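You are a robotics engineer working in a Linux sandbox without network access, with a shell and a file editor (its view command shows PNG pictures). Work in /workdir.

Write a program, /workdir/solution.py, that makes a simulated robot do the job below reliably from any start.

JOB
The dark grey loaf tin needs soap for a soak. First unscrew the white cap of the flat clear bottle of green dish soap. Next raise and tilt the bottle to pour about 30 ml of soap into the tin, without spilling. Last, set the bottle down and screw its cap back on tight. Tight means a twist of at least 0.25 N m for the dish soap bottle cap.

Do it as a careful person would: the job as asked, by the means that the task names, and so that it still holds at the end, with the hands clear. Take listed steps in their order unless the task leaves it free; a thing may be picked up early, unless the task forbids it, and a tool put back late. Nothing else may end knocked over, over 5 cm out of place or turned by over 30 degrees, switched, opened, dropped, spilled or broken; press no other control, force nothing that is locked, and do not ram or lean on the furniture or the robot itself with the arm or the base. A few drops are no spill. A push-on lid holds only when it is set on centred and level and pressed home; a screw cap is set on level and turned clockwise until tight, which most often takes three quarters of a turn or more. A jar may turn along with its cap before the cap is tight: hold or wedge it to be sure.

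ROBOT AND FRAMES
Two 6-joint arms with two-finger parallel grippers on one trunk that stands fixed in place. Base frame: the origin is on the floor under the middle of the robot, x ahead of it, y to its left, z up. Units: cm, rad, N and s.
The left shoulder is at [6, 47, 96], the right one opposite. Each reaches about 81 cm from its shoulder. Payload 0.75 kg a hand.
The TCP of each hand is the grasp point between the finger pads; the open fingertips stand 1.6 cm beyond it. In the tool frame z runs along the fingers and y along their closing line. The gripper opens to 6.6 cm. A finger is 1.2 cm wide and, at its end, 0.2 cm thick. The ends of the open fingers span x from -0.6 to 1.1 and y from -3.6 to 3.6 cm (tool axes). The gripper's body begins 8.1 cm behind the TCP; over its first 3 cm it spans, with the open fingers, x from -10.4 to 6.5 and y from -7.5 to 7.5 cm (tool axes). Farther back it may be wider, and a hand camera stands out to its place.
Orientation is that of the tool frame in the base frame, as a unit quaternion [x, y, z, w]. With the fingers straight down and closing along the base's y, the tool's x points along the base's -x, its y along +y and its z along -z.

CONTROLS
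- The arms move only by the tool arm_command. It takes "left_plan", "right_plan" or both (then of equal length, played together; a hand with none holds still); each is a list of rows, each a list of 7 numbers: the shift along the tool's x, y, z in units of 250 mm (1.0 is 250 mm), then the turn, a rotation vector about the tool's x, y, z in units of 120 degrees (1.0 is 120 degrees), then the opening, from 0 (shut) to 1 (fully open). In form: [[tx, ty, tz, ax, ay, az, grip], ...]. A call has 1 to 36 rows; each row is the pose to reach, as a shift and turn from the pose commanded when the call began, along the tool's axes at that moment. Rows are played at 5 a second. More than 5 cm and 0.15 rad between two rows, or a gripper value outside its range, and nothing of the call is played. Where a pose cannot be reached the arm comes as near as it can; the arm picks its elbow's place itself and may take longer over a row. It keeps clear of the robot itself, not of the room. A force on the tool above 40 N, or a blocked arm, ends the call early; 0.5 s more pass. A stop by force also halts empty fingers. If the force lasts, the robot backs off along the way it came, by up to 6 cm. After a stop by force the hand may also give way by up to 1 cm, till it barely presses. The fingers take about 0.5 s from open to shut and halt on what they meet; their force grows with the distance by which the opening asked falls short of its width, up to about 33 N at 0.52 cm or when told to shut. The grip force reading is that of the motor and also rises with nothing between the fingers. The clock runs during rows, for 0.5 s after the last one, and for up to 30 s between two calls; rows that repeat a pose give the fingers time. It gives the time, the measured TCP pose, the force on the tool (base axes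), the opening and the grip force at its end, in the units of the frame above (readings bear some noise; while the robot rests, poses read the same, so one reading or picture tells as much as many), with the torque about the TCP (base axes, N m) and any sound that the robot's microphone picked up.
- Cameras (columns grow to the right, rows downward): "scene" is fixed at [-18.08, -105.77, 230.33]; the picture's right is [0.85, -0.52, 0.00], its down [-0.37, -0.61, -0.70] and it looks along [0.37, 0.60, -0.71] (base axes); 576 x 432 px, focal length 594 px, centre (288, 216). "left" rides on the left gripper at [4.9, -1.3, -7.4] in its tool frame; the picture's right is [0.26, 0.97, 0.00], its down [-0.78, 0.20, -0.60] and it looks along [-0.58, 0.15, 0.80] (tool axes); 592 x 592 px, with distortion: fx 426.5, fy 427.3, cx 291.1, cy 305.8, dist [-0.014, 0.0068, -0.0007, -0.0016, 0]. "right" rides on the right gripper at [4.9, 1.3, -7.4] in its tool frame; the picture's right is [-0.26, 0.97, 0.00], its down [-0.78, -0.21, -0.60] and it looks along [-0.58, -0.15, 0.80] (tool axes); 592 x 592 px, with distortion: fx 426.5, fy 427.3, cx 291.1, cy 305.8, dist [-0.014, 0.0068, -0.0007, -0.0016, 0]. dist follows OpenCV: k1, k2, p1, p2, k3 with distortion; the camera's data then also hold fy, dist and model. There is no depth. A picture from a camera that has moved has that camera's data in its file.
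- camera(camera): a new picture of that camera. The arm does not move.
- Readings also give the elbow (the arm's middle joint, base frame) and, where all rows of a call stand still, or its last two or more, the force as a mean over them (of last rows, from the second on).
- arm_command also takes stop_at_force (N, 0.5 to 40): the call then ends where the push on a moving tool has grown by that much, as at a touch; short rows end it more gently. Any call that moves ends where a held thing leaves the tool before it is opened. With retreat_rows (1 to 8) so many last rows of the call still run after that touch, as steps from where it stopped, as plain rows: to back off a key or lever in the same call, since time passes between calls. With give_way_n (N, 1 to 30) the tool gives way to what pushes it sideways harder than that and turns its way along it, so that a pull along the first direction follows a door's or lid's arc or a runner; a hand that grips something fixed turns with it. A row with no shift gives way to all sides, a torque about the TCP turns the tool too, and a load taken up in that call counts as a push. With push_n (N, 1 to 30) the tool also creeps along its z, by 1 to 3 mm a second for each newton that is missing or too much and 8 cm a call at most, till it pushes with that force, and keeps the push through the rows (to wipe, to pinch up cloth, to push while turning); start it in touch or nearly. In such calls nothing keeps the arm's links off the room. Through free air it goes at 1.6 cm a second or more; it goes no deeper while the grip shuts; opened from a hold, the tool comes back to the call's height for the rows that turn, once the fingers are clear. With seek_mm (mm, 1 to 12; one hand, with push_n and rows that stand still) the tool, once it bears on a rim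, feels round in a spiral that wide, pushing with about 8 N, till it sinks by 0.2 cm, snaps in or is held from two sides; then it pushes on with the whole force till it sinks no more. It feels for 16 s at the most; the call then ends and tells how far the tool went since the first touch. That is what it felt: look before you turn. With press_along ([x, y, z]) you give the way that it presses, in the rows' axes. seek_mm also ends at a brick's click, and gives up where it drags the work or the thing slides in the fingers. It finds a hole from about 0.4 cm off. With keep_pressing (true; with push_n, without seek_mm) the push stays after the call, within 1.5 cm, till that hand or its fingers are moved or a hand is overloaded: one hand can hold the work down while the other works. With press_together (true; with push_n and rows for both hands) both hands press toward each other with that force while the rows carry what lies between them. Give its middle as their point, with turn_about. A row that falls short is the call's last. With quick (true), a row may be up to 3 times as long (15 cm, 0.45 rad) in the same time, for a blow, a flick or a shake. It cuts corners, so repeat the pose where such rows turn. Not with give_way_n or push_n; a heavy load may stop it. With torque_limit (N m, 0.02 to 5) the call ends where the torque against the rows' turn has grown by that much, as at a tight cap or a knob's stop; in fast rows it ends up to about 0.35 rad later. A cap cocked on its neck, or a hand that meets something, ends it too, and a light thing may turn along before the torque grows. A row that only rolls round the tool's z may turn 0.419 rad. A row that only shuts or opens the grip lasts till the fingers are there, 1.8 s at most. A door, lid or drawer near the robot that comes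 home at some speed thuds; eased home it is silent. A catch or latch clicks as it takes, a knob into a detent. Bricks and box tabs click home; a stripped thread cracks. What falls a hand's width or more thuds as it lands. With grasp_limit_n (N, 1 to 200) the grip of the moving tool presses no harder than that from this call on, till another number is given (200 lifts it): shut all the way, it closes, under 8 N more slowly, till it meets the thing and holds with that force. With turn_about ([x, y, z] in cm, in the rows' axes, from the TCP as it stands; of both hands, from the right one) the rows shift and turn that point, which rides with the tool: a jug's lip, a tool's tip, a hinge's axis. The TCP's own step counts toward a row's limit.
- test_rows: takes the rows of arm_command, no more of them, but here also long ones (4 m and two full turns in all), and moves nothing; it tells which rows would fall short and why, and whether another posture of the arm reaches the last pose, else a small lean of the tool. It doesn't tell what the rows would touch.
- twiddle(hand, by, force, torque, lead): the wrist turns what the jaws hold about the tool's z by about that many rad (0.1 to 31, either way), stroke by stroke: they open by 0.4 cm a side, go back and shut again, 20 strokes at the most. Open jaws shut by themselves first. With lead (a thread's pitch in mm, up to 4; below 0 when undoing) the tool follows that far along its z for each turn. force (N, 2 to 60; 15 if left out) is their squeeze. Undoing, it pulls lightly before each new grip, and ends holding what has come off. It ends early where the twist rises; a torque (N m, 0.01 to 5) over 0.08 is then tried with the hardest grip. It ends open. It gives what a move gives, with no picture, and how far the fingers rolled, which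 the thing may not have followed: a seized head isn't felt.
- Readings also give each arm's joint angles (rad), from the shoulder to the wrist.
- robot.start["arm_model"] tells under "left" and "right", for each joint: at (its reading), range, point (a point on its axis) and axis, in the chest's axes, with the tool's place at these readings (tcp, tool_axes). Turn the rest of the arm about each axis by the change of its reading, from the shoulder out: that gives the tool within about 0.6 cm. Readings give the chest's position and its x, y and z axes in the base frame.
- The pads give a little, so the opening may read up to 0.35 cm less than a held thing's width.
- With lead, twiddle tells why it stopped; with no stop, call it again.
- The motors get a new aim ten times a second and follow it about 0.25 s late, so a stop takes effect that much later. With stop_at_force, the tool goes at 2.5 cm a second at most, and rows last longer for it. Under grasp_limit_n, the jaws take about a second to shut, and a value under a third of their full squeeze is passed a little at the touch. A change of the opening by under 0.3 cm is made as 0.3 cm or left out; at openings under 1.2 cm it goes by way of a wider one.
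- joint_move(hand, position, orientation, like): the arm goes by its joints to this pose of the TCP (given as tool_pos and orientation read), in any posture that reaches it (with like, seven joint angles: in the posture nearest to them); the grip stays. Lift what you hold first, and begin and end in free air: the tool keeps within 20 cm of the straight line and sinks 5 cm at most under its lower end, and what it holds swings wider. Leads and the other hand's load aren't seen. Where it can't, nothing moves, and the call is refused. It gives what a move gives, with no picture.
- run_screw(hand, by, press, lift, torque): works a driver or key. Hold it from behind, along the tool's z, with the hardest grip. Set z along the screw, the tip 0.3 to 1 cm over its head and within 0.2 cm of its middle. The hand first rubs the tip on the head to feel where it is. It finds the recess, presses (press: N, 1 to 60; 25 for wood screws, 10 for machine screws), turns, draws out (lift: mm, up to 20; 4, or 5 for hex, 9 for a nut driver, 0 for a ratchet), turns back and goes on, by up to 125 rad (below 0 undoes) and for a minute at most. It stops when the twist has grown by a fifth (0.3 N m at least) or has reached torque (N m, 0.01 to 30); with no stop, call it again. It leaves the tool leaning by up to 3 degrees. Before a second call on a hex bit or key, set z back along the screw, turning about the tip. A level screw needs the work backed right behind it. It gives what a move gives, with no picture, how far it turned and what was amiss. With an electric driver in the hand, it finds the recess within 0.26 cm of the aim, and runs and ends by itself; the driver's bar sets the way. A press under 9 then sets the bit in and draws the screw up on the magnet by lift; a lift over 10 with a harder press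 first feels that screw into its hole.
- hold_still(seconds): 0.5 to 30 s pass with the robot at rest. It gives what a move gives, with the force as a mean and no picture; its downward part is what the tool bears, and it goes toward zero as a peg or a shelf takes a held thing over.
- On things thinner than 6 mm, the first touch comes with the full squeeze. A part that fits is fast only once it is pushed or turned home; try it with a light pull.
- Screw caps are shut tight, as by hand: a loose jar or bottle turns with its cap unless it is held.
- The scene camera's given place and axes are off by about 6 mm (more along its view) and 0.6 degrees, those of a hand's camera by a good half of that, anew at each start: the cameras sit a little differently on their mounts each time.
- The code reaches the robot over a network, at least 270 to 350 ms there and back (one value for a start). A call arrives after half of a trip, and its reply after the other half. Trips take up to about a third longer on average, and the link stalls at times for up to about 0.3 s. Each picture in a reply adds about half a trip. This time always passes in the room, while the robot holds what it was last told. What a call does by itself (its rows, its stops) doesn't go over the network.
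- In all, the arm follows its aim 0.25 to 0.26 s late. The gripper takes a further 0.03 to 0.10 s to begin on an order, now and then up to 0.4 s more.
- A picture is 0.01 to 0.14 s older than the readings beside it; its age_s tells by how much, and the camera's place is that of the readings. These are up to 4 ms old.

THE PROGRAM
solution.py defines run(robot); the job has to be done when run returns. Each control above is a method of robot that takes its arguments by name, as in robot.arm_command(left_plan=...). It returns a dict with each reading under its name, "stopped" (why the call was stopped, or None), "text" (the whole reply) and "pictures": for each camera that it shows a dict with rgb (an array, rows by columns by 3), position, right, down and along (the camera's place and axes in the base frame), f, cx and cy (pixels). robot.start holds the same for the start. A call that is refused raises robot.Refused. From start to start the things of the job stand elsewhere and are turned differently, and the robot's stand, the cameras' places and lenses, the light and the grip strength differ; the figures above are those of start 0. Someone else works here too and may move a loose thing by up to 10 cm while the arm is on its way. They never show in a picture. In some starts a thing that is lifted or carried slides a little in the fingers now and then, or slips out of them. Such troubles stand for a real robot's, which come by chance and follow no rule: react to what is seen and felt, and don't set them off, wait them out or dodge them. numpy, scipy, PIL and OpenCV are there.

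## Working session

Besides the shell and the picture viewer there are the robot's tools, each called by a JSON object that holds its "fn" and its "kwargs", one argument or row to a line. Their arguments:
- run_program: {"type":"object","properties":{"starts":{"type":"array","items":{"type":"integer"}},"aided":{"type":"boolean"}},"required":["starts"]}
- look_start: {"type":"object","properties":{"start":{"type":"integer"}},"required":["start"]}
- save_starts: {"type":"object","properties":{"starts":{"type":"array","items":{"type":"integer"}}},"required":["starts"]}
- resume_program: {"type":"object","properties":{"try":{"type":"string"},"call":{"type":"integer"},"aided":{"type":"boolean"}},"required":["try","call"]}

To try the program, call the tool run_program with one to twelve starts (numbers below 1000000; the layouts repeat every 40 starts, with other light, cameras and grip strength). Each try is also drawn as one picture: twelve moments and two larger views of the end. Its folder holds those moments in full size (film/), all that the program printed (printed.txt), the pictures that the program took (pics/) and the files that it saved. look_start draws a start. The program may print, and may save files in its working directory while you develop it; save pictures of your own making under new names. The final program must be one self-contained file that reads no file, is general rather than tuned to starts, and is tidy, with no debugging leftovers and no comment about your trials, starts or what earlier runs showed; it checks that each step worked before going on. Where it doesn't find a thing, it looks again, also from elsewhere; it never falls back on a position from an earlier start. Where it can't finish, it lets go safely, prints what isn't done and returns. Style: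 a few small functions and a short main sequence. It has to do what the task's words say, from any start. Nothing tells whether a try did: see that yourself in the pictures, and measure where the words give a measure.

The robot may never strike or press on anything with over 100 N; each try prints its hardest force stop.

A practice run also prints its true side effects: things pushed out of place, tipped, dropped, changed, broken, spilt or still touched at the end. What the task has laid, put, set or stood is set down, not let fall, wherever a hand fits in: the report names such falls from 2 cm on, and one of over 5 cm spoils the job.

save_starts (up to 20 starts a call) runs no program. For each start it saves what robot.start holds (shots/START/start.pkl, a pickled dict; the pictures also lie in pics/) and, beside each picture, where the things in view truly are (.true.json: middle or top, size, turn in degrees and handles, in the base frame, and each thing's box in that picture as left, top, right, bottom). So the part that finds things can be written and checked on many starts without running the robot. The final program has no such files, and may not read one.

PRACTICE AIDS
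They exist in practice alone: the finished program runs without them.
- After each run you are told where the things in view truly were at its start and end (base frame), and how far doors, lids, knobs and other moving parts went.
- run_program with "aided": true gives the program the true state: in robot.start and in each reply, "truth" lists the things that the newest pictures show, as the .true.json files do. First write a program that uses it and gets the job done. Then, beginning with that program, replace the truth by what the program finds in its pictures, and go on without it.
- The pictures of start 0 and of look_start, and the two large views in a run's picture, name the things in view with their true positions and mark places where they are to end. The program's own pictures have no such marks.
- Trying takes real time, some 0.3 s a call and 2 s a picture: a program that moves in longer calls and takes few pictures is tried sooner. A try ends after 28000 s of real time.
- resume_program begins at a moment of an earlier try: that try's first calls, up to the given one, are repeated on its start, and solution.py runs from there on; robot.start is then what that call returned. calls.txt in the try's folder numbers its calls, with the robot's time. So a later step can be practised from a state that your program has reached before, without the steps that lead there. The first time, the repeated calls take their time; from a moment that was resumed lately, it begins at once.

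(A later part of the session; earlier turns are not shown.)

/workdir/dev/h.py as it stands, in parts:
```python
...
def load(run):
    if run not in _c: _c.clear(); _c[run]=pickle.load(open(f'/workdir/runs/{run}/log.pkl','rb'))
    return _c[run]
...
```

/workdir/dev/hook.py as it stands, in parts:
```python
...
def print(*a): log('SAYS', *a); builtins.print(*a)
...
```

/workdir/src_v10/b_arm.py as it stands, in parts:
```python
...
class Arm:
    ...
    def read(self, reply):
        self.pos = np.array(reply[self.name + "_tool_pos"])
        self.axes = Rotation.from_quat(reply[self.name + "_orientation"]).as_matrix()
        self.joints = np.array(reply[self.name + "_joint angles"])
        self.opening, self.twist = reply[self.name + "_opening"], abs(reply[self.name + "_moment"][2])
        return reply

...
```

```bash
cd /workdir && ls runs/063_start208/pics | tail -30 | tr '\n' ' '; grep -n "camera" runs/063_start208/calls.txt | tail -25 | tr '\n' ';'
```

```text
166_left.json 166_left.png 169_left.json 169_left.png 173_left.json 173_left.png 176_left.json 176_left.png 179_left.json 179_left.png 182_left.json 182_left.png 185_left.json 185_left.png 189_left.json 189_left.png 192_left.json 192_left.png 195_left.json 195_left.png 198_left.json 198_left.png 202_left.json 202_left.png 205_left.json 205_left.png 225_left.json 225_left.png 227_left.json 227_left.png 77:77 210.6 s camera;88:88 240.7 s camera;90:90 248.4 s camera;92:92 262.3 s camera;117:117 314.3 s camera;122:122 320.5 s camera;125:125 324.7 s camera;128:128 327.8 s camera;131:131 331.3 s camera;134:134 334.8 s camera;137:137 338.1 s camera;140:140 341.9 s camera;143:143 345.8 s camera;146:146 349.8 s camera;149:149 354.1 s camera;152:152 358.3 s camera;155:155 362.6 s camera;158:158 366.9 s camera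;161:161 371.1 s camera;164:164 375.4 s camera;167:167 380.0 s camera;170:170 384.6 s camera;173:173 389.3 s camera;191:191 427.5 s camera;193:193 430.7 s camera;
```

```bash
cd /workdir && python - <<'E'
import glob,cv2,numpy as np,json,re
tiles=[]
for s in range(200,212):
    fs=sorted(glob.glob(f'runs/063_start{s}/pics/*_left.png'))
    P=[np.array(json.load(open(f[:-3]+'json')).get('position')) for f in fs]
    # last picture of the long run of equal camera places
    runs=[i for i in range(2,len(fs)) if np.linalg.norm(P[i]-P[i-1])<.3 and np.linalg.norm(P[i]-P[i-2])<.3]
    f=fs[runs[-1]]
    im=cv2.resize(cv2.imread(f),(400,400),interpolation=cv2.INTER_AREA)
    ml=re.search(r'About (\d+)',open(f'runs/063_start{s}/printed.txt').read()).group(1)
    cv2.putText(im,f'{s}: {ml} ml, {len(runs)+1} dips',(5,20),0,.6,(0,0,255),2)
    tiles.append(im)
cv2.imwrite('/tmp/v.png',np.vstack([np.hstack(tiles[i:i+4]) for i in (0,4,8)]))
E
cat > solution.py <<'E'
def run(robot):
    print(robot.start["left_moment"], robot.start["stopped"], robot.start["left_opening"], robot.start["left_tool_pos"])
E
```

```text
(no output)
```

View /tmp/v.png

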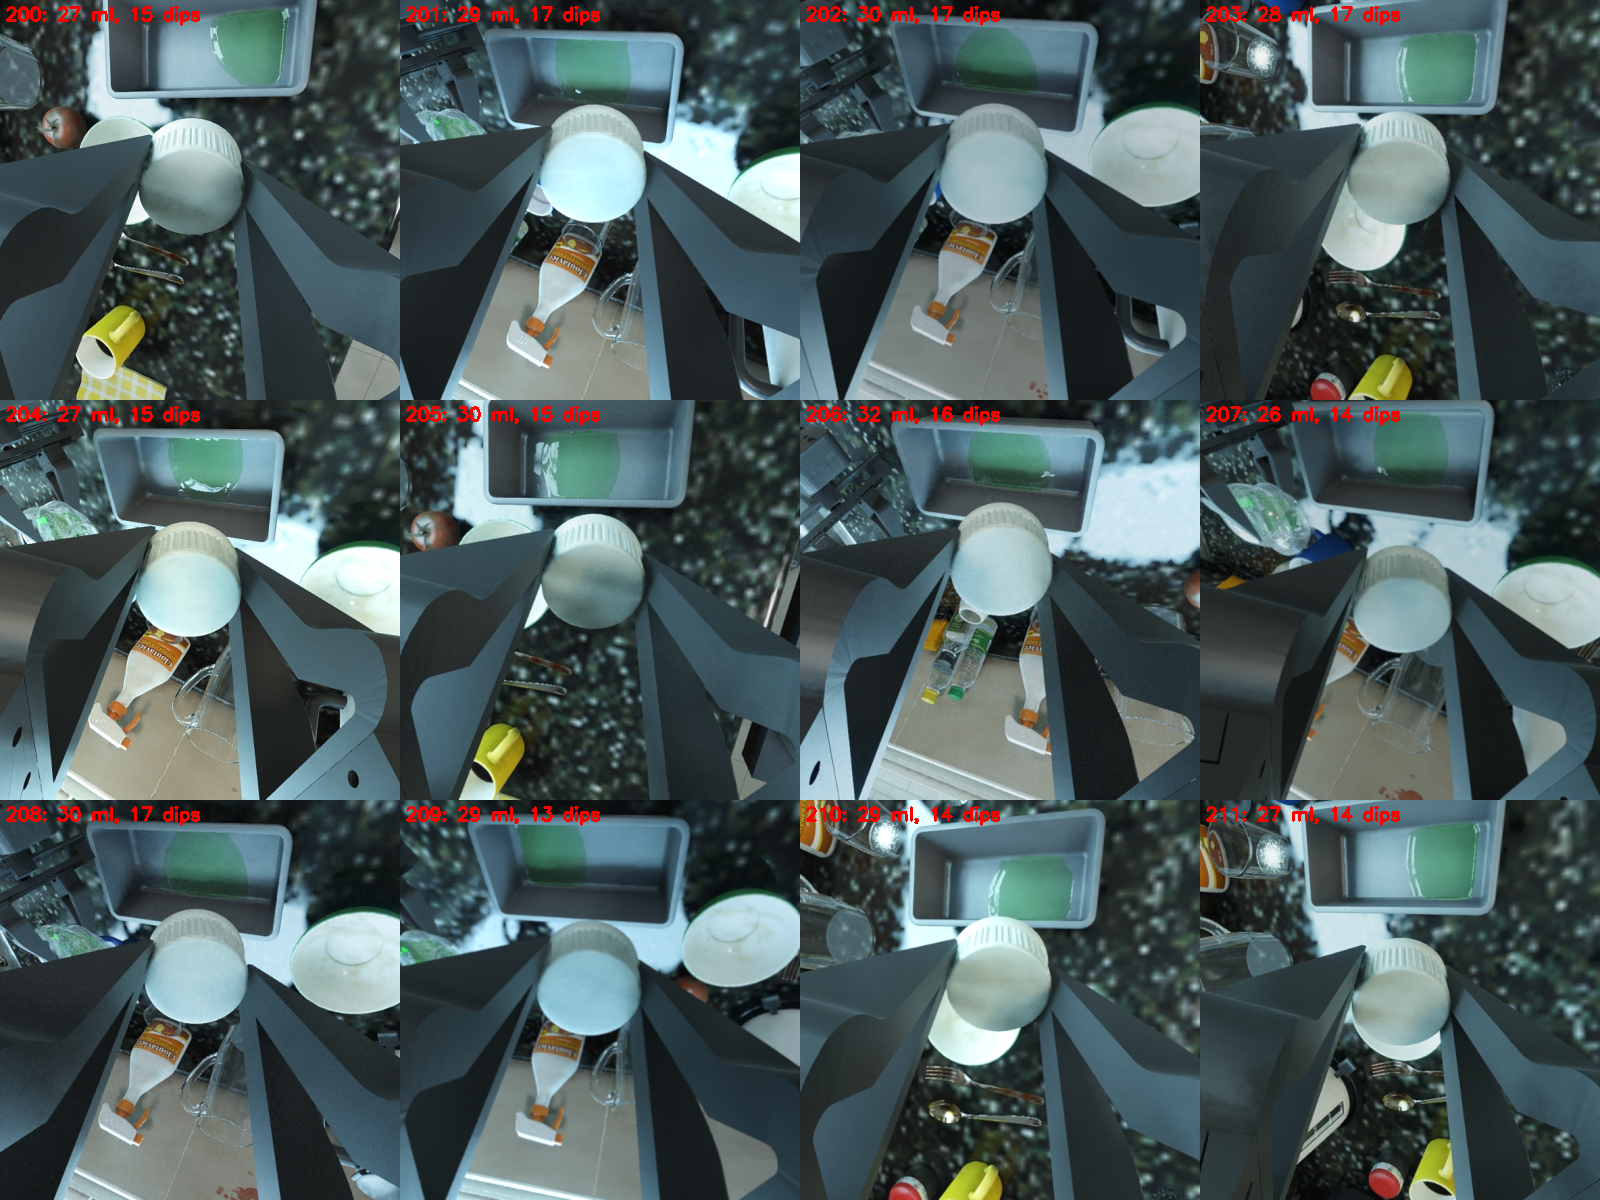

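{"fn": "resume_program", "kwargs": {
  "try": "063_start208",
  "call": 212
}}

```text
start 208: the program ran to its end; ended at 470 s after 0 calls; force stops 0; side effects: dish soap is still touched; dish soap/cap is still touched; picture: runs/064_start208/film.png
truly, at the start (base frame, cm): dish soap bottle middle [46.6, -11.1, 100.7], turned 17.0 degrees; loaf tin middle [53.4, 16.1, 93.5], turned 94.0 degrees; dish brush middle [32.0, 75.0, 92.0], turned -90.0 degrees; porridge bowl middle [60.5, 38.5, 93.4], turned -90.0 degrees; dish soap bottle cap middle [46.6, -11.1, 110.8], turned 17.0 degrees; used fork middle [60.0, 51.0, 91.1], turned -6.0 degrees; mug of coffee middle [59.0, 66.5, 94.7], turned -120.0 degrees; greasy spoon middle [60.0, 56.0, 90.9], turned 3.0 degrees
truly, at the end (base frame, cm): dish soap bottle middle [30.9, 19.6, 100.8], turned 65.0 degrees; loaf tin middle [53.4, 16.1, 93.5], turned 94.0 degrees; dish soap bottle cap middle [31.0, 19.8, 110.9], turned -41.0 degrees; top drawer middle [47.5, 13.4, 77.4], slid to 0.0 (shut 0.0, open 42.0); porridge bowl middle [60.5, 38.5, 93.4], turned -90.0 degrees
truly, parts that move: top drawer slides from 0 (shut) to 420 (open) mm: 0 at the start, 0 to 0 on the way, 0 at the end; kettle switch turns from 0 (shut) to 14 (open) degrees: 0 at the start, 0 to 0 on the way, 0 at the end
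[-0.23, -0.21, -0.48] stopped in row 3 (left hand): the torque grew by the amount asked; the commanded pose is now the measured one 2.93 [30.97, 19.62, 112.97]
```

```bash
cd /workdir && cp solution_v10.py solution.py && cmp solution.py runs/063_start208/solution.py && echo restored
```

```text
restored
```

{"fn": "run_program", "kwargs": {
  "starts": [212,213,214,215,216,217,218,219,220,221,222,223]
}}

```text
start 212: the program ran to its end; ended at 494 s after 232 calls; force stops 0; side effects: none; picture: runs/065_start212/film.png
truly, at the start (base frame, cm): dish soap bottle middle [55.4, -12.0, 100.7], turned -22.0 degrees; loaf tin middle [52.7, 21.6, 93.5], turned 174.0 degrees; dish brush middle [32.0, 75.0, 92.0], turned -90.0 degrees; porridge bowl middle [60.5, 38.5, 93.4], turned -90.0 degrees; used fork middle [60.0, 51.0, 91.1], turned -6.0 degrees; mug of coffee middle [59.0, 66.5, 94.7], turned -120.0 degrees; greasy spoon middle [60.0, 56.0, 90.9], turned 3.0 degrees; dish soap bottle cap middle [55.4, -12.0, 110.8], turned -22.0 degrees
truly, at the end (base frame, cm): dish soap bottle middle [29.8, 20.3, 100.7], turned 69.0 degrees; loaf tin middle [52.7, 21.6, 93.5], turned 174.0 degrees; dish soap bottle cap middle [29.8, 20.3, 110.8], turned 122.0 degrees; top drawer middle [47.5, 13.4, 77.4], slid to 0.0 (shut 0.0, open 42.0); porridge bowl middle [60.5, 38.5, 93.4], turned -90.0 degrees
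truly, parts that move: tap lever turns from 0 (shut) to 26 (open) degrees: 0 at the start, 0 to 0 on the way, 0 at the end; tap spout turns from 0 (shut) to -70 (open) degrees: 0 at the start, 0 to 0 on the way, 0 at the end; top drawer slides from 0 (shut) to 420 (open) mm: 0 at the start, 0 to 0 on the way, 0 at the end; tap temperature collar turns from 0 (shut) to 88 (open) degrees: -0 at the start, -0 to -0 on the way, -0 at the end; kettle switch turns from 0 (shut) to 14 (open) degrees: 0 at the start, 0 to 0 on the way, 0 at the end; spray bottle trigger turns from 0 (shut) to 20 (open) degrees: -0 at the start, -0 to -0 on the way, -0 at the end
About 29 ml of 30 ml are in the tin; the cap is tight.

start 213: the program ran to its end; ended at 598 s after 256 calls; force stops 0; side effects: none; picture: runs/065_start213/film.png
truly, at the start (base frame, cm): dish soap bottle middle [66.8, -20.9, 100.7], turned 102.0 degrees; loaf tin middle [59.4, 13.3, 93.5], turned 174.0 degrees; dish brush middle [32.0, 70.0, 92.0], turned -90.0 degrees; mug of coffee middle [59.0, 61.5, 94.7], turned -120.0 degrees; porridge bowl middle [60.5, 33.5, 93.4], turned -90.0 degrees; used fork middle [60.0, 46.0, 91.1], turned -6.0 degrees; greasy spoon middle [60.0, 51.0, 90.9], turned 3.0 degrees
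truly, at the end (base frame, cm): dish soap bottle middle [31.2, 19.6, 100.7], turned 67.0 degrees; loaf tin middle [59.4, 13.3, 93.5], turned 173.0 degrees; dish soap bottle cap middle [31.2, 19.6, 110.8], turned 127.0 degrees; dish brush middle [32.0, 70.0, 92.0], turned -90.0 degrees; top drawer middle [47.5, 8.4, 77.4], slid to 0.0 (shut 0.0, open 42.0)
truly, parts that move: tap spout turns from 0 (shut) to -70 (open) degrees: 0 at the start, 0 to 0 on the way, 0 at the end; tap lever turns from 0 (shut) to 26 (open) degrees: 0 at the start, 0 to 0 on the way, 0 at the end; tap temperature collar turns from 0 (shut) to 88 (open) degrees: -0 at the start, -0 to -0 on the way, -0 at the end; spray bottle trigger turns from 0 (shut) to 20 (open) degrees: -0 at the start, -0 to -0 on the way, -0 at the end; top drawer slides from 0 (shut) to 420 (open) mm: 0 at the start, 0 to 0 on the way, 0 at the end; kettle lid turns from 0 (shut) to 82 (open) degrees: -0 at the start, -0 to -0 on the way, -0 at the end; kettle switch turns from 0 (shut) to 14 (open) degrees: 0 at the start, 0 to 0 on the way, 0 at the end
Beginning again: the bottle slid in the right hand
About 28 ml of 30 ml are in the tin; the cap is tight.

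start 214: the program ran to its end; ended at 486 s after 218 calls; force stops 0; side effects: none; picture: runs/065_start214/film.png
truly, at the start (base frame, cm): dish soap bottle middle [53.7, -13.3, 100.7], turned -65.0 degrees; loaf tin middle [51.3, 12.3, 93.5], turned -77.0 degrees; dish brush middle [32.0, 75.0, 92.0], turned -90.0 degrees; porridge bowl middle [60.5, 38.5, 93.4], turned -90.0 degrees; used fork middle [60.0, 51.0, 91.1], turned -6.0 degrees; dish soap bottle cap middle [53.7, -13.3, 110.8], turned -65.0 degrees; mug of coffee middle [59.0, 66.5, 94.7], turned -120.0 degrees; greasy spoon middle [60.0, 56.0, 90.9], turned 3.0 degrees
truly, at the end (base frame, cm): dish soap bottle middle [35.9, 18.5, 100.7], turned -117.0 degrees; loaf tin middle [51.3, 12.3, 93.5], turned -77.0 degrees; dish soap bottle cap middle [35.9, 18.5, 110.8], turned -65.0 degrees; top drawer middle [47.5, 13.4, 77.4], slid to 0.0 (shut 0.0, open 42.0); dish brush middle [32.0, 75.0, 92.0], turned -90.0 degrees; used mug middle [71.0, 1.5, 94.7], turned -140.0 degrees; porridge bowl middle [60.5, 38.5, 93.4], turned -90.0 degrees
truly, parts that move: tap spout turns from 0 (shut) to -70 (open) degrees: 0 at the start, 0 to 0 on the way, 0 at the end; tap lever turns from 0 (shut) to 26 (open) degrees: 0 at the start, 0 to 0 on the way, 0 at the end; tap temperature collar turns from 0 (shut) to 88 (open) degrees: -0 at the start, -0 to -0 on the way, -0 at the end; top drawer slides from 0 (shut) to 420 (open) mm: 0 at the start, 0 to 0 on the way, 0 at the end; second drawer slides from 0 (shut) to 420 (open) mm: 0 at the start, 0 to 0 on the way, 0 at the end; kettle switch turns from 0 (shut) to 14 (open) degrees: 0 at the start, 0 to 0 on the way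, 0 at the end; spray bottle trigger turns from 0 (shut) to 20 (open) degrees: -0 at the start, -0 to -0 on the way, -0 at the end
About 29 ml of 30 ml are in the tin; the cap is tight.

start 215: the program ran to its end; ended at 480 s after 222 calls; force stops 0; side effects: none; picture: runs/065_start215/film.png
truly, at the start (base frame, cm): dish soap bottle middle [60.2, -24.0, 100.7], turned 162.0 degrees; loaf tin middle [53.3, 14.9, 93.5], turned -177.0 degrees; dish brush middle [32.0, 70.0, 92.0], turned -90.0 degrees; dish soap bottle cap middle [60.2, -24.0, 110.8], turned 162.0 degrees; mug of coffee middle [59.0, 61.5, 94.7], turned -120.0 degrees; porridge bowl middle [60.5, 33.5, 93.4], turned -90.0 degrees; used fork middle [60.0, 46.0, 91.1], turned -6.0 degrees; greasy spoon middle [60.0, 51.0, 90.9], turned 3.0 degrees
truly, at the end (base frame, cm): dish soap bottle middle [35.2, 19.1, 100.7], turned -116.0 degrees; loaf tin middle [53.3, 14.9, 93.5], turned -177.0 degrees; dish soap bottle cap middle [35.2, 19.1, 110.8], turned -61.0 degrees; top drawer middle [47.5, 8.4, 77.4], slid to 0.0 (shut 0.0, open 42.0); porridge bowl middle [60.5, 33.5, 93.4], turned -90.0 degrees; used mug middle [71.0, -3.5, 94.7], turned -140.0 degrees
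truly, parts that move: tap spout turns from 0 (shut) to -70 (open) degrees: 0 at the start, 0 to 0 on the way, 0 at the end; tap lever turns from 0 (shut) to 26 (open) degrees: 0 at the start, 0 to 0 on the way, 0 at the end; tap temperature collar turns from 0 (shut) to 88 (open) degrees: -0 at the start, -0 to -0 on the way, -0 at the end; top drawer slides from 0 (shut) to 420 (open) mm: 0 at the start, 0 to 0 on the way, 0 at the end; second drawer slides from 0 (shut) to 420 (open) mm: 0 at the start, 0 to 0 on the way, 0 at the end; kettle switch turns from 0 (shut) to 14 (open) degrees: 0 at the start, 0 to 0 on the way, 0 at the end; kettle lid turns from 0 (shut) to 82 (open) degrees: -0 at the start, -0 to -0 on the way, -0 at the end; spray bottle trigger turns from 0 (shut) to 20 (open) degrees: -0 at the start, -0 to -0 on the way, -0 at the end
About 27 ml of 30 ml are in the tin; the cap is tight.

start 216: the program ran to its end; ended at 641 s after 293 calls; force stops 0; side effects: none; picture: runs/065_start216/film.png
truly, at the start (base frame, cm): dish soap bottle middle [69.1, -11.8, 100.7], turned -27.0 degrees; loaf tin middle [62.3, 14.7, 93.5], turned 73.0 degrees; dish brush middle [42.0, 80.0, 92.0], turned -90.0 degrees
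truly, at the end (base frame, cm): dish soap bottle middle [41.6, 18.9, 100.7], turned 58.0 degrees; loaf tin middle [62.3, 14.7, 93.5], turned 73.0 degrees; dish soap bottle cap middle [41.6, 18.9, 110.8], turned 112.0 degrees
truly, parts that move: tap spout turns from 0 (shut) to -70 (open) degrees: 0 at the start, 0 to 0 on the way, 0 at the end; tap lever turns from 0 (shut) to 26 (open) degrees: 0 at the start, 0 to 0 on the way, 0 at the end; tap temperature collar turns from 0 (shut) to 88 (open) degrees: -0 at the start, -0 to -0 on the way, -0 at the end; top drawer slides from 0 (shut) to 420 (open) mm: 0 at the start, 0 to 0 on the way, 0 at the end; spray bottle trigger turns from 0 (shut) to 20 (open) degrees: -0 at the start, -0 to -0 on the way, -0 at the end
Beginning again: the bottle slid in the right hand
About 30 ml of 30 ml are in the tin; the cap is tight.

start 217: the program ran to its end; ended at 554 s after 243 calls; force stops 0; side effects: none; picture: runs/065_start217/film.png
truly, at the start (base frame, cm): dish soap bottle middle [55.1, -4.9, 100.7], turned -15.0 degrees; loaf tin middle [67.1, 22.0, 93.5], turned -3.0 degrees; dish brush middle [42.0, 80.0, 92.0], turned -90.0 degrees
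truly, at the end (base frame, cm): dish soap bottle middle [37.1, 21.5, 100.7], turned 63.0 degrees; loaf tin middle [66.0, 22.5, 93.5], turned 2.0 degrees; dish soap bottle cap middle [37.1, 21.5, 110.8], turned 115.0 degrees; top drawer middle [57.5, 18.4, 77.4], slid to 0.0 (shut 0.0, open 42.0)
truly, parts that move: top drawer slides from 0 (shut) to 420 (open) mm: 0 at the start, 0 to 0 on the way, 0 at the end; second drawer slides from 0 (shut) to 420 (open) mm: 0 at the start, 0 to 0 on the way, 0 at the end; kettle switch turns from 0 (shut) to 14 (open) degrees: 0 at the start, 0 to 0 on the way, 0 at the end; spray bottle trigger turns from 0 (shut) to 20 (open) degrees: -0 at the start, -0 to -0 on the way, -0 at the end
About 28 ml of 30 ml are in the tin; the cap is tight.

start 218: the program ran to its end; ended at 477 s after 217 calls; force stops 0; side effects: none; picture: runs/065_start218/film.png
truly, at the start (base frame, cm): dish soap bottle middle [55.1, -20.2, 100.7], turned 110.0 degrees; loaf tin middle [52.1, 14.4, 93.5], turned 15.0 degrees; dish brush middle [32.0, 70.0, 92.0], turned -90.0 degrees; dish soap bottle cap middle [55.1, -20.2, 110.8], turned 110.0 degrees; mug of coffee middle [59.0, 61.5, 94.7], turned -120.0 degrees; porridge bowl middle [60.5, 33.5, 93.4], turned -90.0 degrees; used fork middle [60.0, 46.0, 91.1], turned -6.0 degrees; greasy spoon middle [60.0, 51.0, 90.9], turned 3.0 degrees
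truly, at the end (base frame, cm): dish soap bottle middle [31.3, 20.5, 100.7], turned 70.0 degrees; loaf tin middle [52.1, 14.4, 93.5], turned 15.0 degrees; dish soap bottle cap middle [31.3, 20.5, 110.8], turned 126.0 degrees; top drawer middle [47.5, 8.4, 77.4], slid to 0.0 (shut 0.0, open 42.0); dish brush middle [32.0, 70.0, 92.0], turned -90.0 degrees
truly, parts that move: tap lever turns from 0 (shut) to 26 (open) degrees: 0 at the start, 0 to 0 on the way, 0 at the end; tap spout turns from 0 (shut) to -70 (open) degrees: 0 at the start, 0 to 0 on the way, 0 at the end; tap temperature collar turns from 0 (shut) to 88 (open) degrees: -0 at the start, -0 to -0 on the way, -0 at the end; top drawer slides from 0 (shut) to 420 (open) mm: 0 at the start, 0 to 0 on the way, 0 at the end; spray bottle trigger turns from 0 (shut) to 20 (open) degrees: -0 at the start, -0 to -0 on the way, -0 at the end
About 28 ml of 30 ml are in the tin; the cap is tight.

start 219: the program ran to its end; ended at 472 s after 225 calls; force stops 0; side effects: none; picture: runs/065_start219/film.png
truly, at the start (base frame, cm): dish soap bottle middle [67.4, -11.6, 100.7], turned -53.0 degrees; loaf tin middle [56.1, 20.5, 93.5], turned -170.0 degrees; dish brush middle [37.0, 75.0, 92.0], turned -90.0 degrees; porridge bowl middle [65.5, 38.5, 93.4], turned -90.0 degrees
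truly, at the end (base frame, cm): dish soap bottle middle [35.8, 20.5, 100.7], turned 63.0 degrees; loaf tin middle [56.1, 20.5, 93.5], turned -170.0 degrees; dish soap bottle cap middle [35.8, 20.5, 110.8], turned 108.0 degrees; top drawer middle [52.5, 13.4, 77.4], slid to 0.0 (shut 0.0, open 42.0); dish brush middle [37.0, 75.0, 92.0], turned -90.0 degrees
truly, parts that move: tap spout turns from 0 (shut) to -70 (open) degrees: 0 at the start, 0 to 0 on the way, 0 at the end; tap lever turns from 0 (shut) to 26 (open) degrees: 0 at the start, 0 to 0 on the way, 0 at the end; tap temperature collar turns from 0 (shut) to 88 (open) degrees: -0 at the start, -0 to -0 on the way, -0 at the end; spray bottle trigger turns from 0 (shut) to 20 (open) degrees: -0 at the start, -0 to -0 on the way, -0 at the end; top drawer slides from 0 (shut) to 420 (open) mm: 0 at the start, 0 to 0 on the way, 0 at the end
About 29 ml of 30 ml are in the tin; the cap is tight.

start 220: the program ran to its end; ended at 556 s after 255 calls; force stops 0; side effects: none; picture: runs/065_start220/film.png
truly, at the start (base frame, cm): dish soap bottle middle [59.6, -16.5, 100.7], turned 158.0 degrees; loaf tin middle [55.0, 22.2, 93.5], turned -177.0 degrees; dish brush middle [32.0, 75.0, 92.0], turned -90.0 degrees; porridge bowl middle [60.5, 38.5, 93.4], turned -90.0 degrees; used fork middle [60.0, 51.0, 91.1], turned -6.0 degrees; mug of coffee middle [59.0, 66.5, 94.7], turned -120.0 degrees; greasy spoon middle [60.0, 56.0, 90.9], turned 3.0 degrees; dish soap bottle cap middle [59.6, -16.5, 110.8], turned 158.0 degrees
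truly, at the end (base frame, cm): dish soap bottle middle [31.1, 19.7, 100.7], turned -112.0 degrees; loaf tin middle [55.0, 22.2, 93.5], turned -177.0 degrees; dish soap bottle cap middle [31.1, 19.7, 110.8], turned -57.0 degrees; porridge bowl middle [60.5, 38.5, 93.4], turned -90.0 degrees
truly, parts that move: tap spout turns from 0 (shut) to -70 (open) degrees: 0 at the start, 0 to 0 on the way, 0 at the end; tap lever turns from 0 (shut) to 26 (open) degrees: 0 at the start, 0 to 0 on the way, 0 at the end; tap temperature collar turns from 0 (shut) to 88 (open) degrees: -0 at the start, -0 to -0 on the way, -0 at the end; top drawer slides from 0 (shut) to 420 (open) mm: 0 at the start, 0 to 0 on the way, 0 at the end; kettle lid turns from 0 (shut) to 82 (open) degrees: -0 at the start, -0 to -0 on the way, -0 at the end
Beginning again: the bottle slid in the right hand
About 29 ml of 30 ml are in the tin; the cap is tight.

start 221: the program ran to its end; ended at 468 s after 217 calls; force stops 0; side effects: none; picture: runs/065_start221/film.png
truly, at the start (base frame, cm): dish soap bottle middle [57.3, -4.9, 100.7], turned 105.0 degrees; loaf tin middle [53.0, 24.3, 93.5], turned 86.0 degrees; porridge bowl middle [60.5, 48.5, 93.4], turned -90.0 degrees; dish brush middle [32.0, 85.0, 92.0], turned -90.0 degrees; used fork middle [60.0, 61.0, 91.1], turned -6.0 degrees
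truly, at the end (base frame, cm): dish soap bottle middle [31.0, 16.9, 100.7], turned 67.0 degrees; loaf tin middle [53.0, 24.3, 93.5], turned 86.0 degrees; dish soap bottle cap middle [31.0, 16.9, 110.8], turned 115.0 degrees; top drawer middle [47.5, 23.4, 77.4], slid to 0.0 (shut 0.0, open 42.0); porridge bowl middle [60.5, 48.5, 93.4], turned -90.0 degrees; dish brush middle [32.0, 85.0, 92.0], turned -90.0 degrees
truly, parts that move: tap spout turns from 0 (shut) to -70 (open) degrees: 0 at the start, 0 to 0 on the way, 0 at the end; tap lever turns from 0 (shut) to 26 (open) degrees: 0 at the start, 0 to 0 on the way, 0 at the end; tap temperature collar turns from 0 (shut) to 88 (open) degrees: -0 at the start, -0 to -0 on the way, -0 at the end; top drawer slides from 0 (shut) to 420 (open) mm: 0 at the start, 0 to 0 on the way, 0 at the end; spray bottle trigger turns from 0 (shut) to 20 (open) degrees: -0 at the start, -0 to -0 on the way, -0 at the end
About 31 ml of 30 ml are in the tin; the cap is tight.

start 222: the program ran to its end; ended at 494 s after 225 calls; force stops 0; side effects: none; picture: runs/065_start222/film.png
truly, at the start (base frame, cm): dish soap bottle middle [56.8, -7.8, 100.7], turned -51.0 degrees; loaf tin middle [52.7, 16.1, 93.5], turned -83.0 degrees; porridge bowl middle [60.5, 48.5, 93.4], turned -90.0 degrees; dish brush middle [32.0, 85.0, 92.0], turned -90.0 degrees; used fork middle [60.0, 61.0, 91.1], turned -6.0 degrees
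truly, at the end (base frame, cm): dish soap bottle middle [31.8, 20.5, 100.7], turned -111.0 degrees; loaf tin middle [52.7, 16.1, 93.5], turned -83.0 degrees; dish soap bottle cap middle [31.8, 20.5, 110.8], turned -57.0 degrees; top drawer middle [47.5, 23.4, 77.4], slid to 0.0 (shut 0.0, open 42.0); porridge bowl middle [60.5, 48.5, 93.4], turned -90.0 degrees
truly, parts that move: tap spout turns from 0 (shut) to -70 (open) degrees: 0 at the start, 0 to 0 on the way, 0 at the end; tap lever turns from 0 (shut) to 26 (open) degrees: 0 at the start, 0 to 0 on the way, 0 at the end; tap temperature collar turns from 0 (shut) to 88 (open) degrees: -0 at the start, -0 to -0 on the way, -0 at the end; top drawer slides from 0 (shut) to 420 (open) mm: 0 at the start, 0 to 0 on the way, 0 at the end; spray bottle trigger turns from 0 (shut) to 20 (open) degrees: -0 at the start, -0 to -0 on the way, -0 at the end
About 32 ml of 30 ml are in the tin; the cap is tight.

start 223: the program ran to its end; ended at 486 s after 234 calls; force stops 0; side effects: none; picture: runs/065_start223/film.png
truly, at the start (base frame, cm): dish soap bottle middle [62.0, -16.0, 100.7], turned 63.0 degrees; loaf tin middle [52.0, 12.0, 93.5], turned -90.0 degrees; dish brush middle [32.0, 70.0, 92.0], turned -90.0 degrees; mug of coffee middle [59.0, 61.5, 94.7], turned -120.0 degrees; porridge bowl middle [60.5, 33.5, 93.4], turned -90.0 degrees; used fork middle [60.0, 46.0, 91.1], turned -6.0 degrees; greasy spoon middle [60.0, 51.0, 90.9], turned 3.0 degrees; dish soap bottle cap middle [62.0, -16.0, 110.8], turned 63.0 degrees
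truly, at the end (base frame, cm): dish soap bottle middle [33.3, 19.2, 100.7], turned 71.0 degrees; loaf tin middle [52.0, 12.0, 93.5], turned -90.0 degrees; dish soap bottle cap middle [33.3, 19.2, 110.8], turned 128.0 degrees; top drawer middle [47.5, 8.4, 77.4], slid to 0.0 (shut 0.0, open 42.0); mug of coffee middle [59.0, 61.5, 94.7], turned -120.0 degrees
truly, parts that move: tap spout turns from 0 (shut) to -70 (open) degrees: 0 at the start, 0 to 0 on the way, 0 at the end; tap lever turns from 0 (shut) to 26 (open) degrees: 0 at the start, 0 to 0 on the way, 0 at the end; tap temperature collar turns from 0 (shut) to 88 (open) degrees: -0 at the start, -0 to -0 on the way, -0 at the end; spray bottle trigger turns from 0 (shut) to 20 (open) degrees: -0 at the start, -0 to -0 on the way, -0 at the end; top drawer slides from 0 (shut) to 420 (open) mm: 0 at the start, 0 to 0 on the way, 0 at the end; kettle switch turns from 0 (shut) to 14 (open) degrees: 0 at the start, 0 to 0 on the way, 0 at the end; kettle lid turns from 0 (shut) to 82 (open) degrees: -0 at the start, -0 to -0 on the way, -0 at the end
About 30 ml of 30 ml are in the tin; the cap is tight.
```

```bash
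cd /workdir && cmp solution.py solution_v10.py && cat > dev/sheet.py <<'E'
import glob,cv2,numpy as np,json,re,sys
tiles=[]
for d in sorted(sum((glob.glob(f'runs/{a}_start*') for a in sys.argv[1:]),[])):
    fs=sorted(glob.glob(f'{d}/pics/*_left.png'))
    P=[np.array(json.load(open(f[:-3]+'json')).get('position')) for f in fs]
    runs=[i for i in range(2,len(fs)) if np.linalg.norm(P[i]-P[i-1])<.3 and np.linalg.norm(P[i]-P[i-2])<.3]
    a=cv2.resize(cv2.imread(fs[runs[-1] if runs else -1])[:296],(400,200),interpolation=cv2.INTER_AREA)
    b=cv2.imread(f'{d}/film.png')[600:1000,53:586][130:]
    b=cv2.resize(b,(400,200),interpolation=cv2.INTER_AREA)
    ml=re.search(r'About (\d+)',open(f'{d}/printed.txt').read()).group(1)
    im=np.vstack([a,b]); cv2.putText(im,f'{d[-3:]}: {ml} ml',(5,20),0,.6,(0,0,255),2)
    tiles.append(im)
while len(tiles)%4: tiles.append(tiles[0]*0)
cv2.imwrite('/tmp/v.png',np.vstack([np.hstack(tiles[i:i+4]) for i in range(0,len(tiles),4)]))
E
python dev/sheet.py 065
```

```text
(no output)
```

View /tmp/v.png

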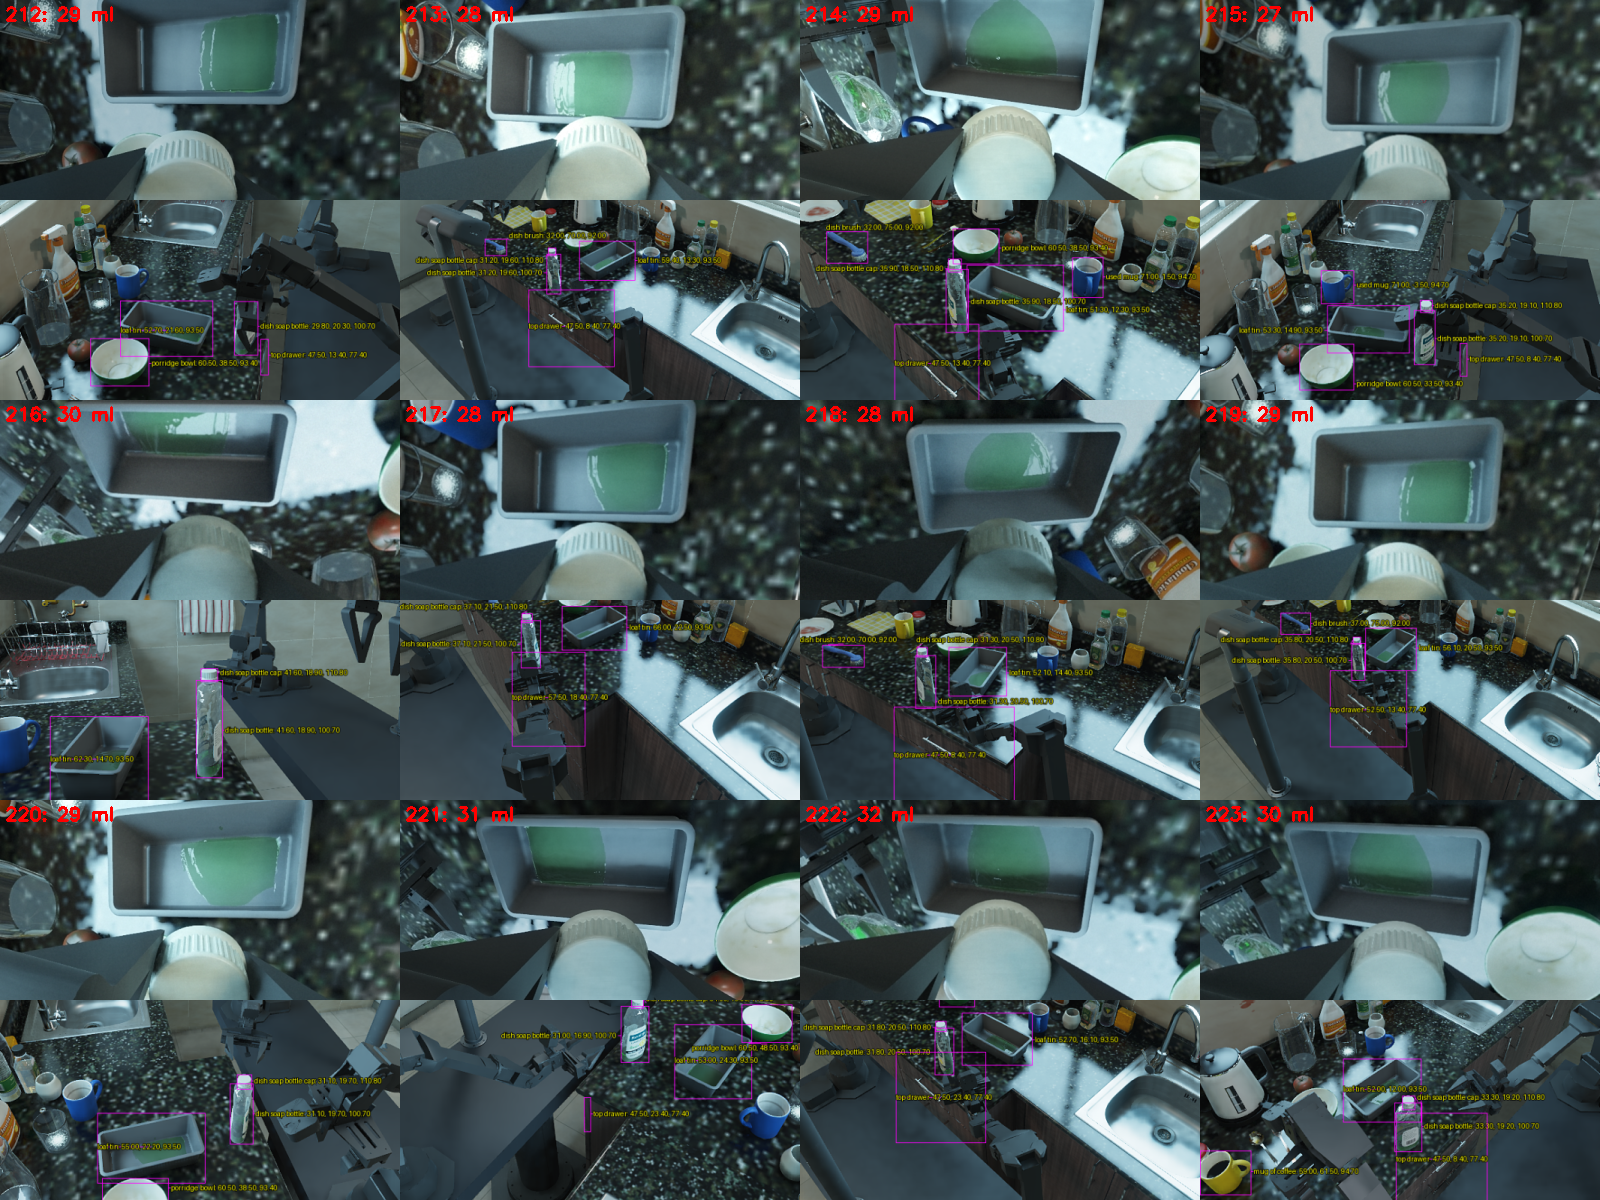

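{"fn": "run_program", "kwargs": {
  "starts": [224,225,226,227,228,229,230,231]
}}

```text
start 224: the program ran to its end; ended at 452 s after 211 calls; force stops 0; side effects: none; picture: runs/066_start224/film.png
truly, at the start (base frame, cm): dish soap bottle middle [57.6, -14.1, 100.7], turned 131.0 degrees; loaf tin middle [50.2, 12.9, 93.5], turned 2.0 degrees; dish brush middle [32.0, 70.0, 92.0], turned -90.0 degrees; mug of coffee middle [59.0, 61.5, 94.7], turned -120.0 degrees; porridge bowl middle [60.5, 33.5, 93.4], turned -90.0 degrees; used fork middle [60.0, 46.0, 91.1], turned -6.0 degrees; greasy spoon middle [60.0, 51.0, 90.9], turned 3.0 degrees; dish soap bottle cap middle [57.6, -14.1, 110.8], turned 131.0 degrees
truly, at the end (base frame, cm): dish soap bottle middle [29.6, 16.9, 100.7], turned -111.0 degrees; loaf tin middle [50.2, 12.9, 93.5], turned 2.0 degrees; dish soap bottle cap middle [29.6, 16.9, 110.8], turned -57.0 degrees; dish brush middle [32.0, 70.0, 92.0], turned -90.0 degrees; top drawer middle [47.5, 8.4, 77.4], slid to 0.0 (shut 0.0, open 42.0)
truly, parts that move: tap lever turns from 0 (shut) to 26 (open) degrees: 0 at the start, 0 to 0 on the way, 0 at the end; top drawer slides from 0 (shut) to 420 (open) mm: 0 at the start, 0 to 0 on the way, 0 at the end; spray bottle trigger turns from 0 (shut) to 20 (open) degrees: -0 at the start, -0 to -0 on the way, -0 at the end
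About 29 ml of 30 ml are in the tin; the cap is tight.

start 225: the program ran to its end; ended at 479 s after 219 calls; force stops 0; side effects: none; picture: runs/066_start225/film.png
truly, at the start (base frame, cm): dish soap bottle middle [49.4, -4.8, 100.7], turned -12.0 degrees; loaf tin middle [54.3, 20.1, 93.5], turned 86.0 degrees; porridge bowl middle [60.5, 43.5, 93.4], turned -90.0 degrees; dish brush middle [32.0, 80.0, 92.0], turned -90.0 degrees; used fork middle [60.0, 56.0, 91.1], turned -6.0 degrees; greasy spoon middle [60.0, 61.0, 90.9], turned 3.0 degrees; mug of coffee middle [59.0, 71.5, 94.7], turned -120.0 degrees
truly, at the end (base frame, cm): dish soap bottle middle [33.3, 17.9, 100.7], turned 61.0 degrees; loaf tin middle [54.3, 20.1, 93.5], turned 86.0 degrees; dish soap bottle cap middle [33.3, 17.9, 110.8], turned 114.0 degrees; top drawer middle [47.5, 18.4, 77.4], slid to 0.0 (shut 0.0, open 42.0); porridge bowl middle [60.5, 43.5, 93.4], turned -90.0 degrees
truly, parts that move: top drawer slides from 0 (shut) to 420 (open) mm: 0 at the start, 0 to 0 on the way, 0 at the end; second drawer slides from 0 (shut) to 420 (open) mm: 0 at the start, 0 to 0 on the way, 0 at the end; spray bottle trigger turns from 0 (shut) to 20 (open) degrees: -0 at the start, -0 to -0 on the way, -0 at the end
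About 31 ml of 30 ml are in the tin; the cap is tight.

start 226: the program ran to its end; ended at 701 s after 277 calls; force stops 0; side effects: none; picture: runs/066_start226/film.png
truly, at the start (base frame, cm): dish soap bottle middle [47.7, -5.6, 100.7], turned 177.0 degrees; loaf tin middle [51.5, 20.3, 93.5], turned -94.0 degrees; porridge bowl middle [60.5, 43.5, 93.4], turned -90.0 degrees; dish brush middle [32.0, 80.0, 92.0], turned -90.0 degrees; used fork middle [60.0, 56.0, 91.1], turned -6.0 degrees; greasy spoon middle [60.0, 61.0, 90.9], turned 3.0 degrees; mug of coffee middle [59.0, 71.5, 94.7], turned -120.0 degrees
truly, at the end (base frame, cm): dish soap bottle middle [29.9, 20.3, 100.7], turned -115.0 degrees; loaf tin middle [51.5, 20.3, 93.5], turned -94.0 degrees; dish soap bottle cap middle [29.9, 20.3, 110.8], turned -53.0 degrees; top drawer middle [47.5, 18.4, 77.4], slid to 0.0 (shut 0.0, open 42.0); dish brush middle [32.0, 80.0, 92.0], turned -90.0 degrees; porridge bowl middle [60.5, 43.5, 93.4], turned -90.0 degrees
truly, parts that move: top drawer slides from 0 (shut) to 420 (open) mm: 0 at the start, 0 to 0 on the way, 0 at the end; tap spout turns from 0 (shut) to -70 (open) degrees: 0 at the start, 0 to 0 on the way, 0 at the end; tap lever turns from 0 (shut) to 26 (open) degrees: 0 at the start, 0 to 0 on the way, 0 at the end; tap temperature collar turns from 0 (shut) to 88 (open) degrees: -0 at the start, -0 to -0 on the way, -0 at the end; spray bottle trigger turns from 0 (shut) to 20 (open) degrees: -0 at the start, -0 to -0 on the way, -0 at the end
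Beginning again: the bottle slid in the right hand
Beginning again: the bottle slid in the right hand
About 28 ml of 30 ml are in the tin; the cap is tight.

start 227: the program ran to its end; ended at 485 s after 226 calls; force stops 0; side effects: none; picture: runs/066_start227/film.png
truly, at the start (base frame, cm): dish soap bottle middle [53.3, -6.1, 100.7], turned -120.0 degrees; loaf tin middle [52.0, 20.0, 93.5], turned -68.0 degrees; porridge bowl middle [60.5, 43.5, 93.4], turned -90.0 degrees; dish brush middle [32.0, 80.0, 92.0], turned -90.0 degrees; used fork middle [60.0, 56.0, 91.1], turned -6.0 degrees; greasy spoon middle [60.0, 61.0, 90.9], turned 3.0 degrees; mug of coffee middle [59.0, 71.5, 94.7], turned -120.0 degrees
truly, at the end (base frame, cm): dish soap bottle middle [32.2, 21.3, 100.7], turned -113.0 degrees; loaf tin middle [52.0, 20.0, 93.5], turned -68.0 degrees; dish soap bottle cap middle [32.2, 21.3, 110.8], turned -52.0 degrees; top drawer middle [47.5, 18.4, 77.4], slid to 0.0 (shut 0.0, open 42.0); dish brush middle [32.0, 80.0, 92.0], turned -90.0 degrees; porridge bowl middle [60.5, 43.5, 93.4], turned -90.0 degrees
truly, parts that move: top drawer slides from 0 (shut) to 420 (open) mm: 0 at the start, 0 to 0 on the way, 0 at the end; tap lever turns from 0 (shut) to 26 (open) degrees: 0 at the start, 0 to 0 on the way, 0 at the end; second drawer slides from 0 (shut) to 420 (open) mm: 0 at the start, 0 to 0 on the way, 0 at the end
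About 29 ml of 30 ml are in the tin; the cap is tight.

start 228: the program ran to its end; ended at 450 s after 215 calls; force stops 0; side effects: none; picture: runs/066_start228/film.png
truly, at the start (base frame, cm): dish soap bottle middle [52.8, -11.5, 100.7], turned -143.0 degrees; loaf tin middle [54.2, 14.1, 93.5], turned -10.0 degrees; dish brush middle [32.0, 70.0, 92.0], turned -90.0 degrees; mug of coffee middle [59.0, 61.5, 94.7], turned -120.0 degrees; porridge bowl middle [60.5, 33.5, 93.4], turned -90.0 degrees; used fork middle [60.0, 46.0, 91.1], turned -6.0 degrees; greasy spoon middle [60.0, 51.0, 90.9], turned 3.0 degrees; dish soap bottle cap middle [52.8, -11.5, 110.8], turned -143.0 degrees
truly, at the end (base frame, cm): dish soap bottle middle [31.7, 19.2, 100.7], turned -112.0 degrees; loaf tin middle [54.2, 14.1, 93.5], turned -10.0 degrees; dish soap bottle cap middle [31.7, 19.2, 110.8], turned -178.0 degrees; top drawer middle [47.5, 8.4, 77.4], slid to 0.0 (shut 0.0, open 42.0)
truly, parts that move: top drawer slides from 0 (shut) to 420 (open) mm: 0 at the start, 0 to 0 on the way, 0 at the end; spray bottle trigger turns from 0 (shut) to 20 (open) degrees: -0 at the start, -0 to -0 on the way, -0 at the end; kettle lid turns from 0 (shut) to 82 (open) degrees: -0 at the start, -0 to -0 on the way, -0 at the end; kettle switch turns from 0 (shut) to 14 (open) degrees: 0 at the start, 0 to 0 on the way, 0 at the end
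About 29 ml of 30 ml are in the tin; the cap is tight.

start 229: the program ran to its end; ended at 489 s after 228 calls; force stops 0; side effects: none; picture: runs/066_start229/film.png
truly, at the start (base frame, cm): dish soap bottle middle [68.1, -18.2, 100.7], turned 54.0 degrees; loaf tin middle [55.2, 6.8, 93.5], turned 92.0 degrees; dish brush middle [32.0, 70.0, 92.0], turned -90.0 degrees; mug of coffee middle [59.0, 61.5, 94.7], turned -120.0 degrees; porridge bowl middle [60.5, 33.5, 93.4], turned -90.0 degrees; used fork middle [60.0, 46.0, 91.1], turned -6.0 degrees; greasy spoon middle [60.0, 51.0, 90.9], turned 3.0 degrees; dish soap bottle cap middle [68.1, -18.2, 110.8], turned 54.0 degrees
truly, at the end (base frame, cm): dish soap bottle middle [35.1, 18.6, 100.7], turned 66.0 degrees; loaf tin middle [55.2, 6.8, 93.5], turned 92.0 degrees; dish soap bottle cap middle [35.1, 18.6, 110.8], turned 105.0 degrees; used mug middle [71.0, -3.5, 94.7], turned -140.0 degrees; porridge bowl middle [60.5, 33.5, 93.4], turned -90.0 degrees
truly, parts that move: tap spout turns from 0 (shut) to -70 (open) degrees: 0 at the start, 0 to 0 on the way, 0 at the end; tap lever turns from 0 (shut) to 26 (open) degrees: 0 at the start, 0 to 0 on the way, 0 at the end; tap temperature collar turns from 0 (shut) to 88 (open) degrees: -0 at the start, -0 to -0 on the way, -0 at the end; top drawer slides from 0 (shut) to 420 (open) mm: 0 at the start, 0 to 0 on the way, 0 at the end; kettle lid turns from 0 (shut) to 82 (open) degrees: -0 at the start, -0 to -0 on the way, -0 at the end; spray bottle trigger turns from 0 (shut) to 20 (open) degrees: -0 at the start, -0 to -0 on the way, -0 at the end
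About 28 ml of 30 ml are in the tin; the cap is tight.

start 230: the program ran to its end; ended at 646 s after 270 calls; force stops 0; side effects: none; picture: runs/066_start230/film.png
truly, at the start (base frame, cm): dish soap bottle middle [63.2, -6.4, 100.7], turned -43.0 degrees; loaf tin middle [52.2, 26.8, 93.5], turned -175.0 degrees; porridge bowl middle [60.5, 43.5, 93.4], turned -90.0 degrees; dish brush middle [32.0, 80.0, 92.0], turned -90.0 degrees; used fork middle [60.0, 56.0, 91.1], turned -6.0 degrees; greasy spoon middle [60.0, 61.0, 90.9], turned 3.0 degrees; mug of coffee middle [59.0, 71.5, 94.7], turned -120.0 degrees
truly, at the end (base frame, cm): dish soap bottle middle [31.4, 19.3, 100.7], turned 69.0 degrees; loaf tin middle [50.7, 25.0, 93.5], turned -172.0 degrees; dish soap bottle cap middle [31.4, 19.3, 110.8], turned 119.0 degrees; top drawer middle [47.5, 18.4, 77.4], slid to 0.0 (shut 0.0, open 42.0); dish brush middle [32.0, 80.0, 92.0], turned -90.0 degrees; porridge bowl middle [60.5, 43.5, 93.4], turned -90.0 degrees
truly, parts that move: top drawer slides from 0 (shut) to 420 (open) mm: 0 at the start, 0 to 0 on the way, 0 at the end; kettle switch turns from 0 (shut) to 14 (open) degrees: 0 at the start, 0 to 0 on the way, 0 at the end; second drawer slides from 0 (shut) to 420 (open) mm: 0 at the start, 0 to 0 on the way, 0 at the end; tap spout turns from 0 (shut) to -70 (open) degrees: 0 at the start, 0 to 0 on the way, 0 at the end; tap lever turns from 0 (shut) to 26 (open) degrees: 0 at the start, 0 to 0 on the way, 0 at the end; tap temperature collar turns from 0 (shut) to 88 (open) degrees: -0 at the start, -0 to -0 on the way, -0 at the end; spray bottle trigger turns from 0 (shut) to 20 (open) degrees: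 -0 at the start, -0 to -0 on the way, -0 at the end
Beginning again: the bottle slid in the right hand
About 27 ml of 30 ml are in the tin; the cap is tight.

start 231: the program ran to its end; ended at 418 s after 190 calls; force stops 0; side effects: none; picture: runs/066_start231/film.png
truly, at the start (base frame, cm): dish soap bottle middle [56.3, -23.2, 100.7], turned -172.0 degrees; loaf tin middle [50.5, 10.0, 93.5], turned 115.0 degrees; dish soap bottle cap middle [56.3, -23.2, 110.8], turned -172.0 degrees; dish brush middle [32.0, 70.0, 92.0], turned -90.0 degrees; mug of coffee middle [59.0, 61.5, 94.7], turned -120.0 degrees; porridge bowl middle [60.5, 33.5, 93.4], turned -90.0 degrees; used fork middle [60.0, 46.0, 91.1], turned -6.0 degrees; greasy spoon middle [60.0, 51.0, 90.9], turned 3.0 degrees
truly, at the end (base frame, cm): dish soap bottle middle [27.4, 19.9, 100.7], turned -109.0 degrees; loaf tin middle [50.5, 10.0, 93.5], turned 115.0 degrees; dish soap bottle cap middle [27.4, 19.9, 110.8], turned -63.0 degrees
truly, parts that move: tap spout turns from 0 (shut) to -70 (open) degrees: 0 at the start, 0 to 0 on the way, 0 at the end; tap lever turns from 0 (shut) to 26 (open) degrees: 0 at the start, 0 to 0 on the way, 0 at the end; tap temperature collar turns from 0 (shut) to 88 (open) degrees: -0 at the start, -0 to -0 on the way, -0 at the end; top drawer slides from 0 (shut) to 420 (open) mm: 0 at the start, 0 to 0 on the way, 0 at the end; kettle lid turns from 0 (shut) to 82 (open) degrees: -0 at the start, -0 to -0 on the way, -0 at the end; kettle switch turns from 0 (shut) to 14 (open) degrees: 0 at the start, 0 to 0 on the way, 0 at the end
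About 26 ml of 30 ml are in the tin; the cap is tight.
```

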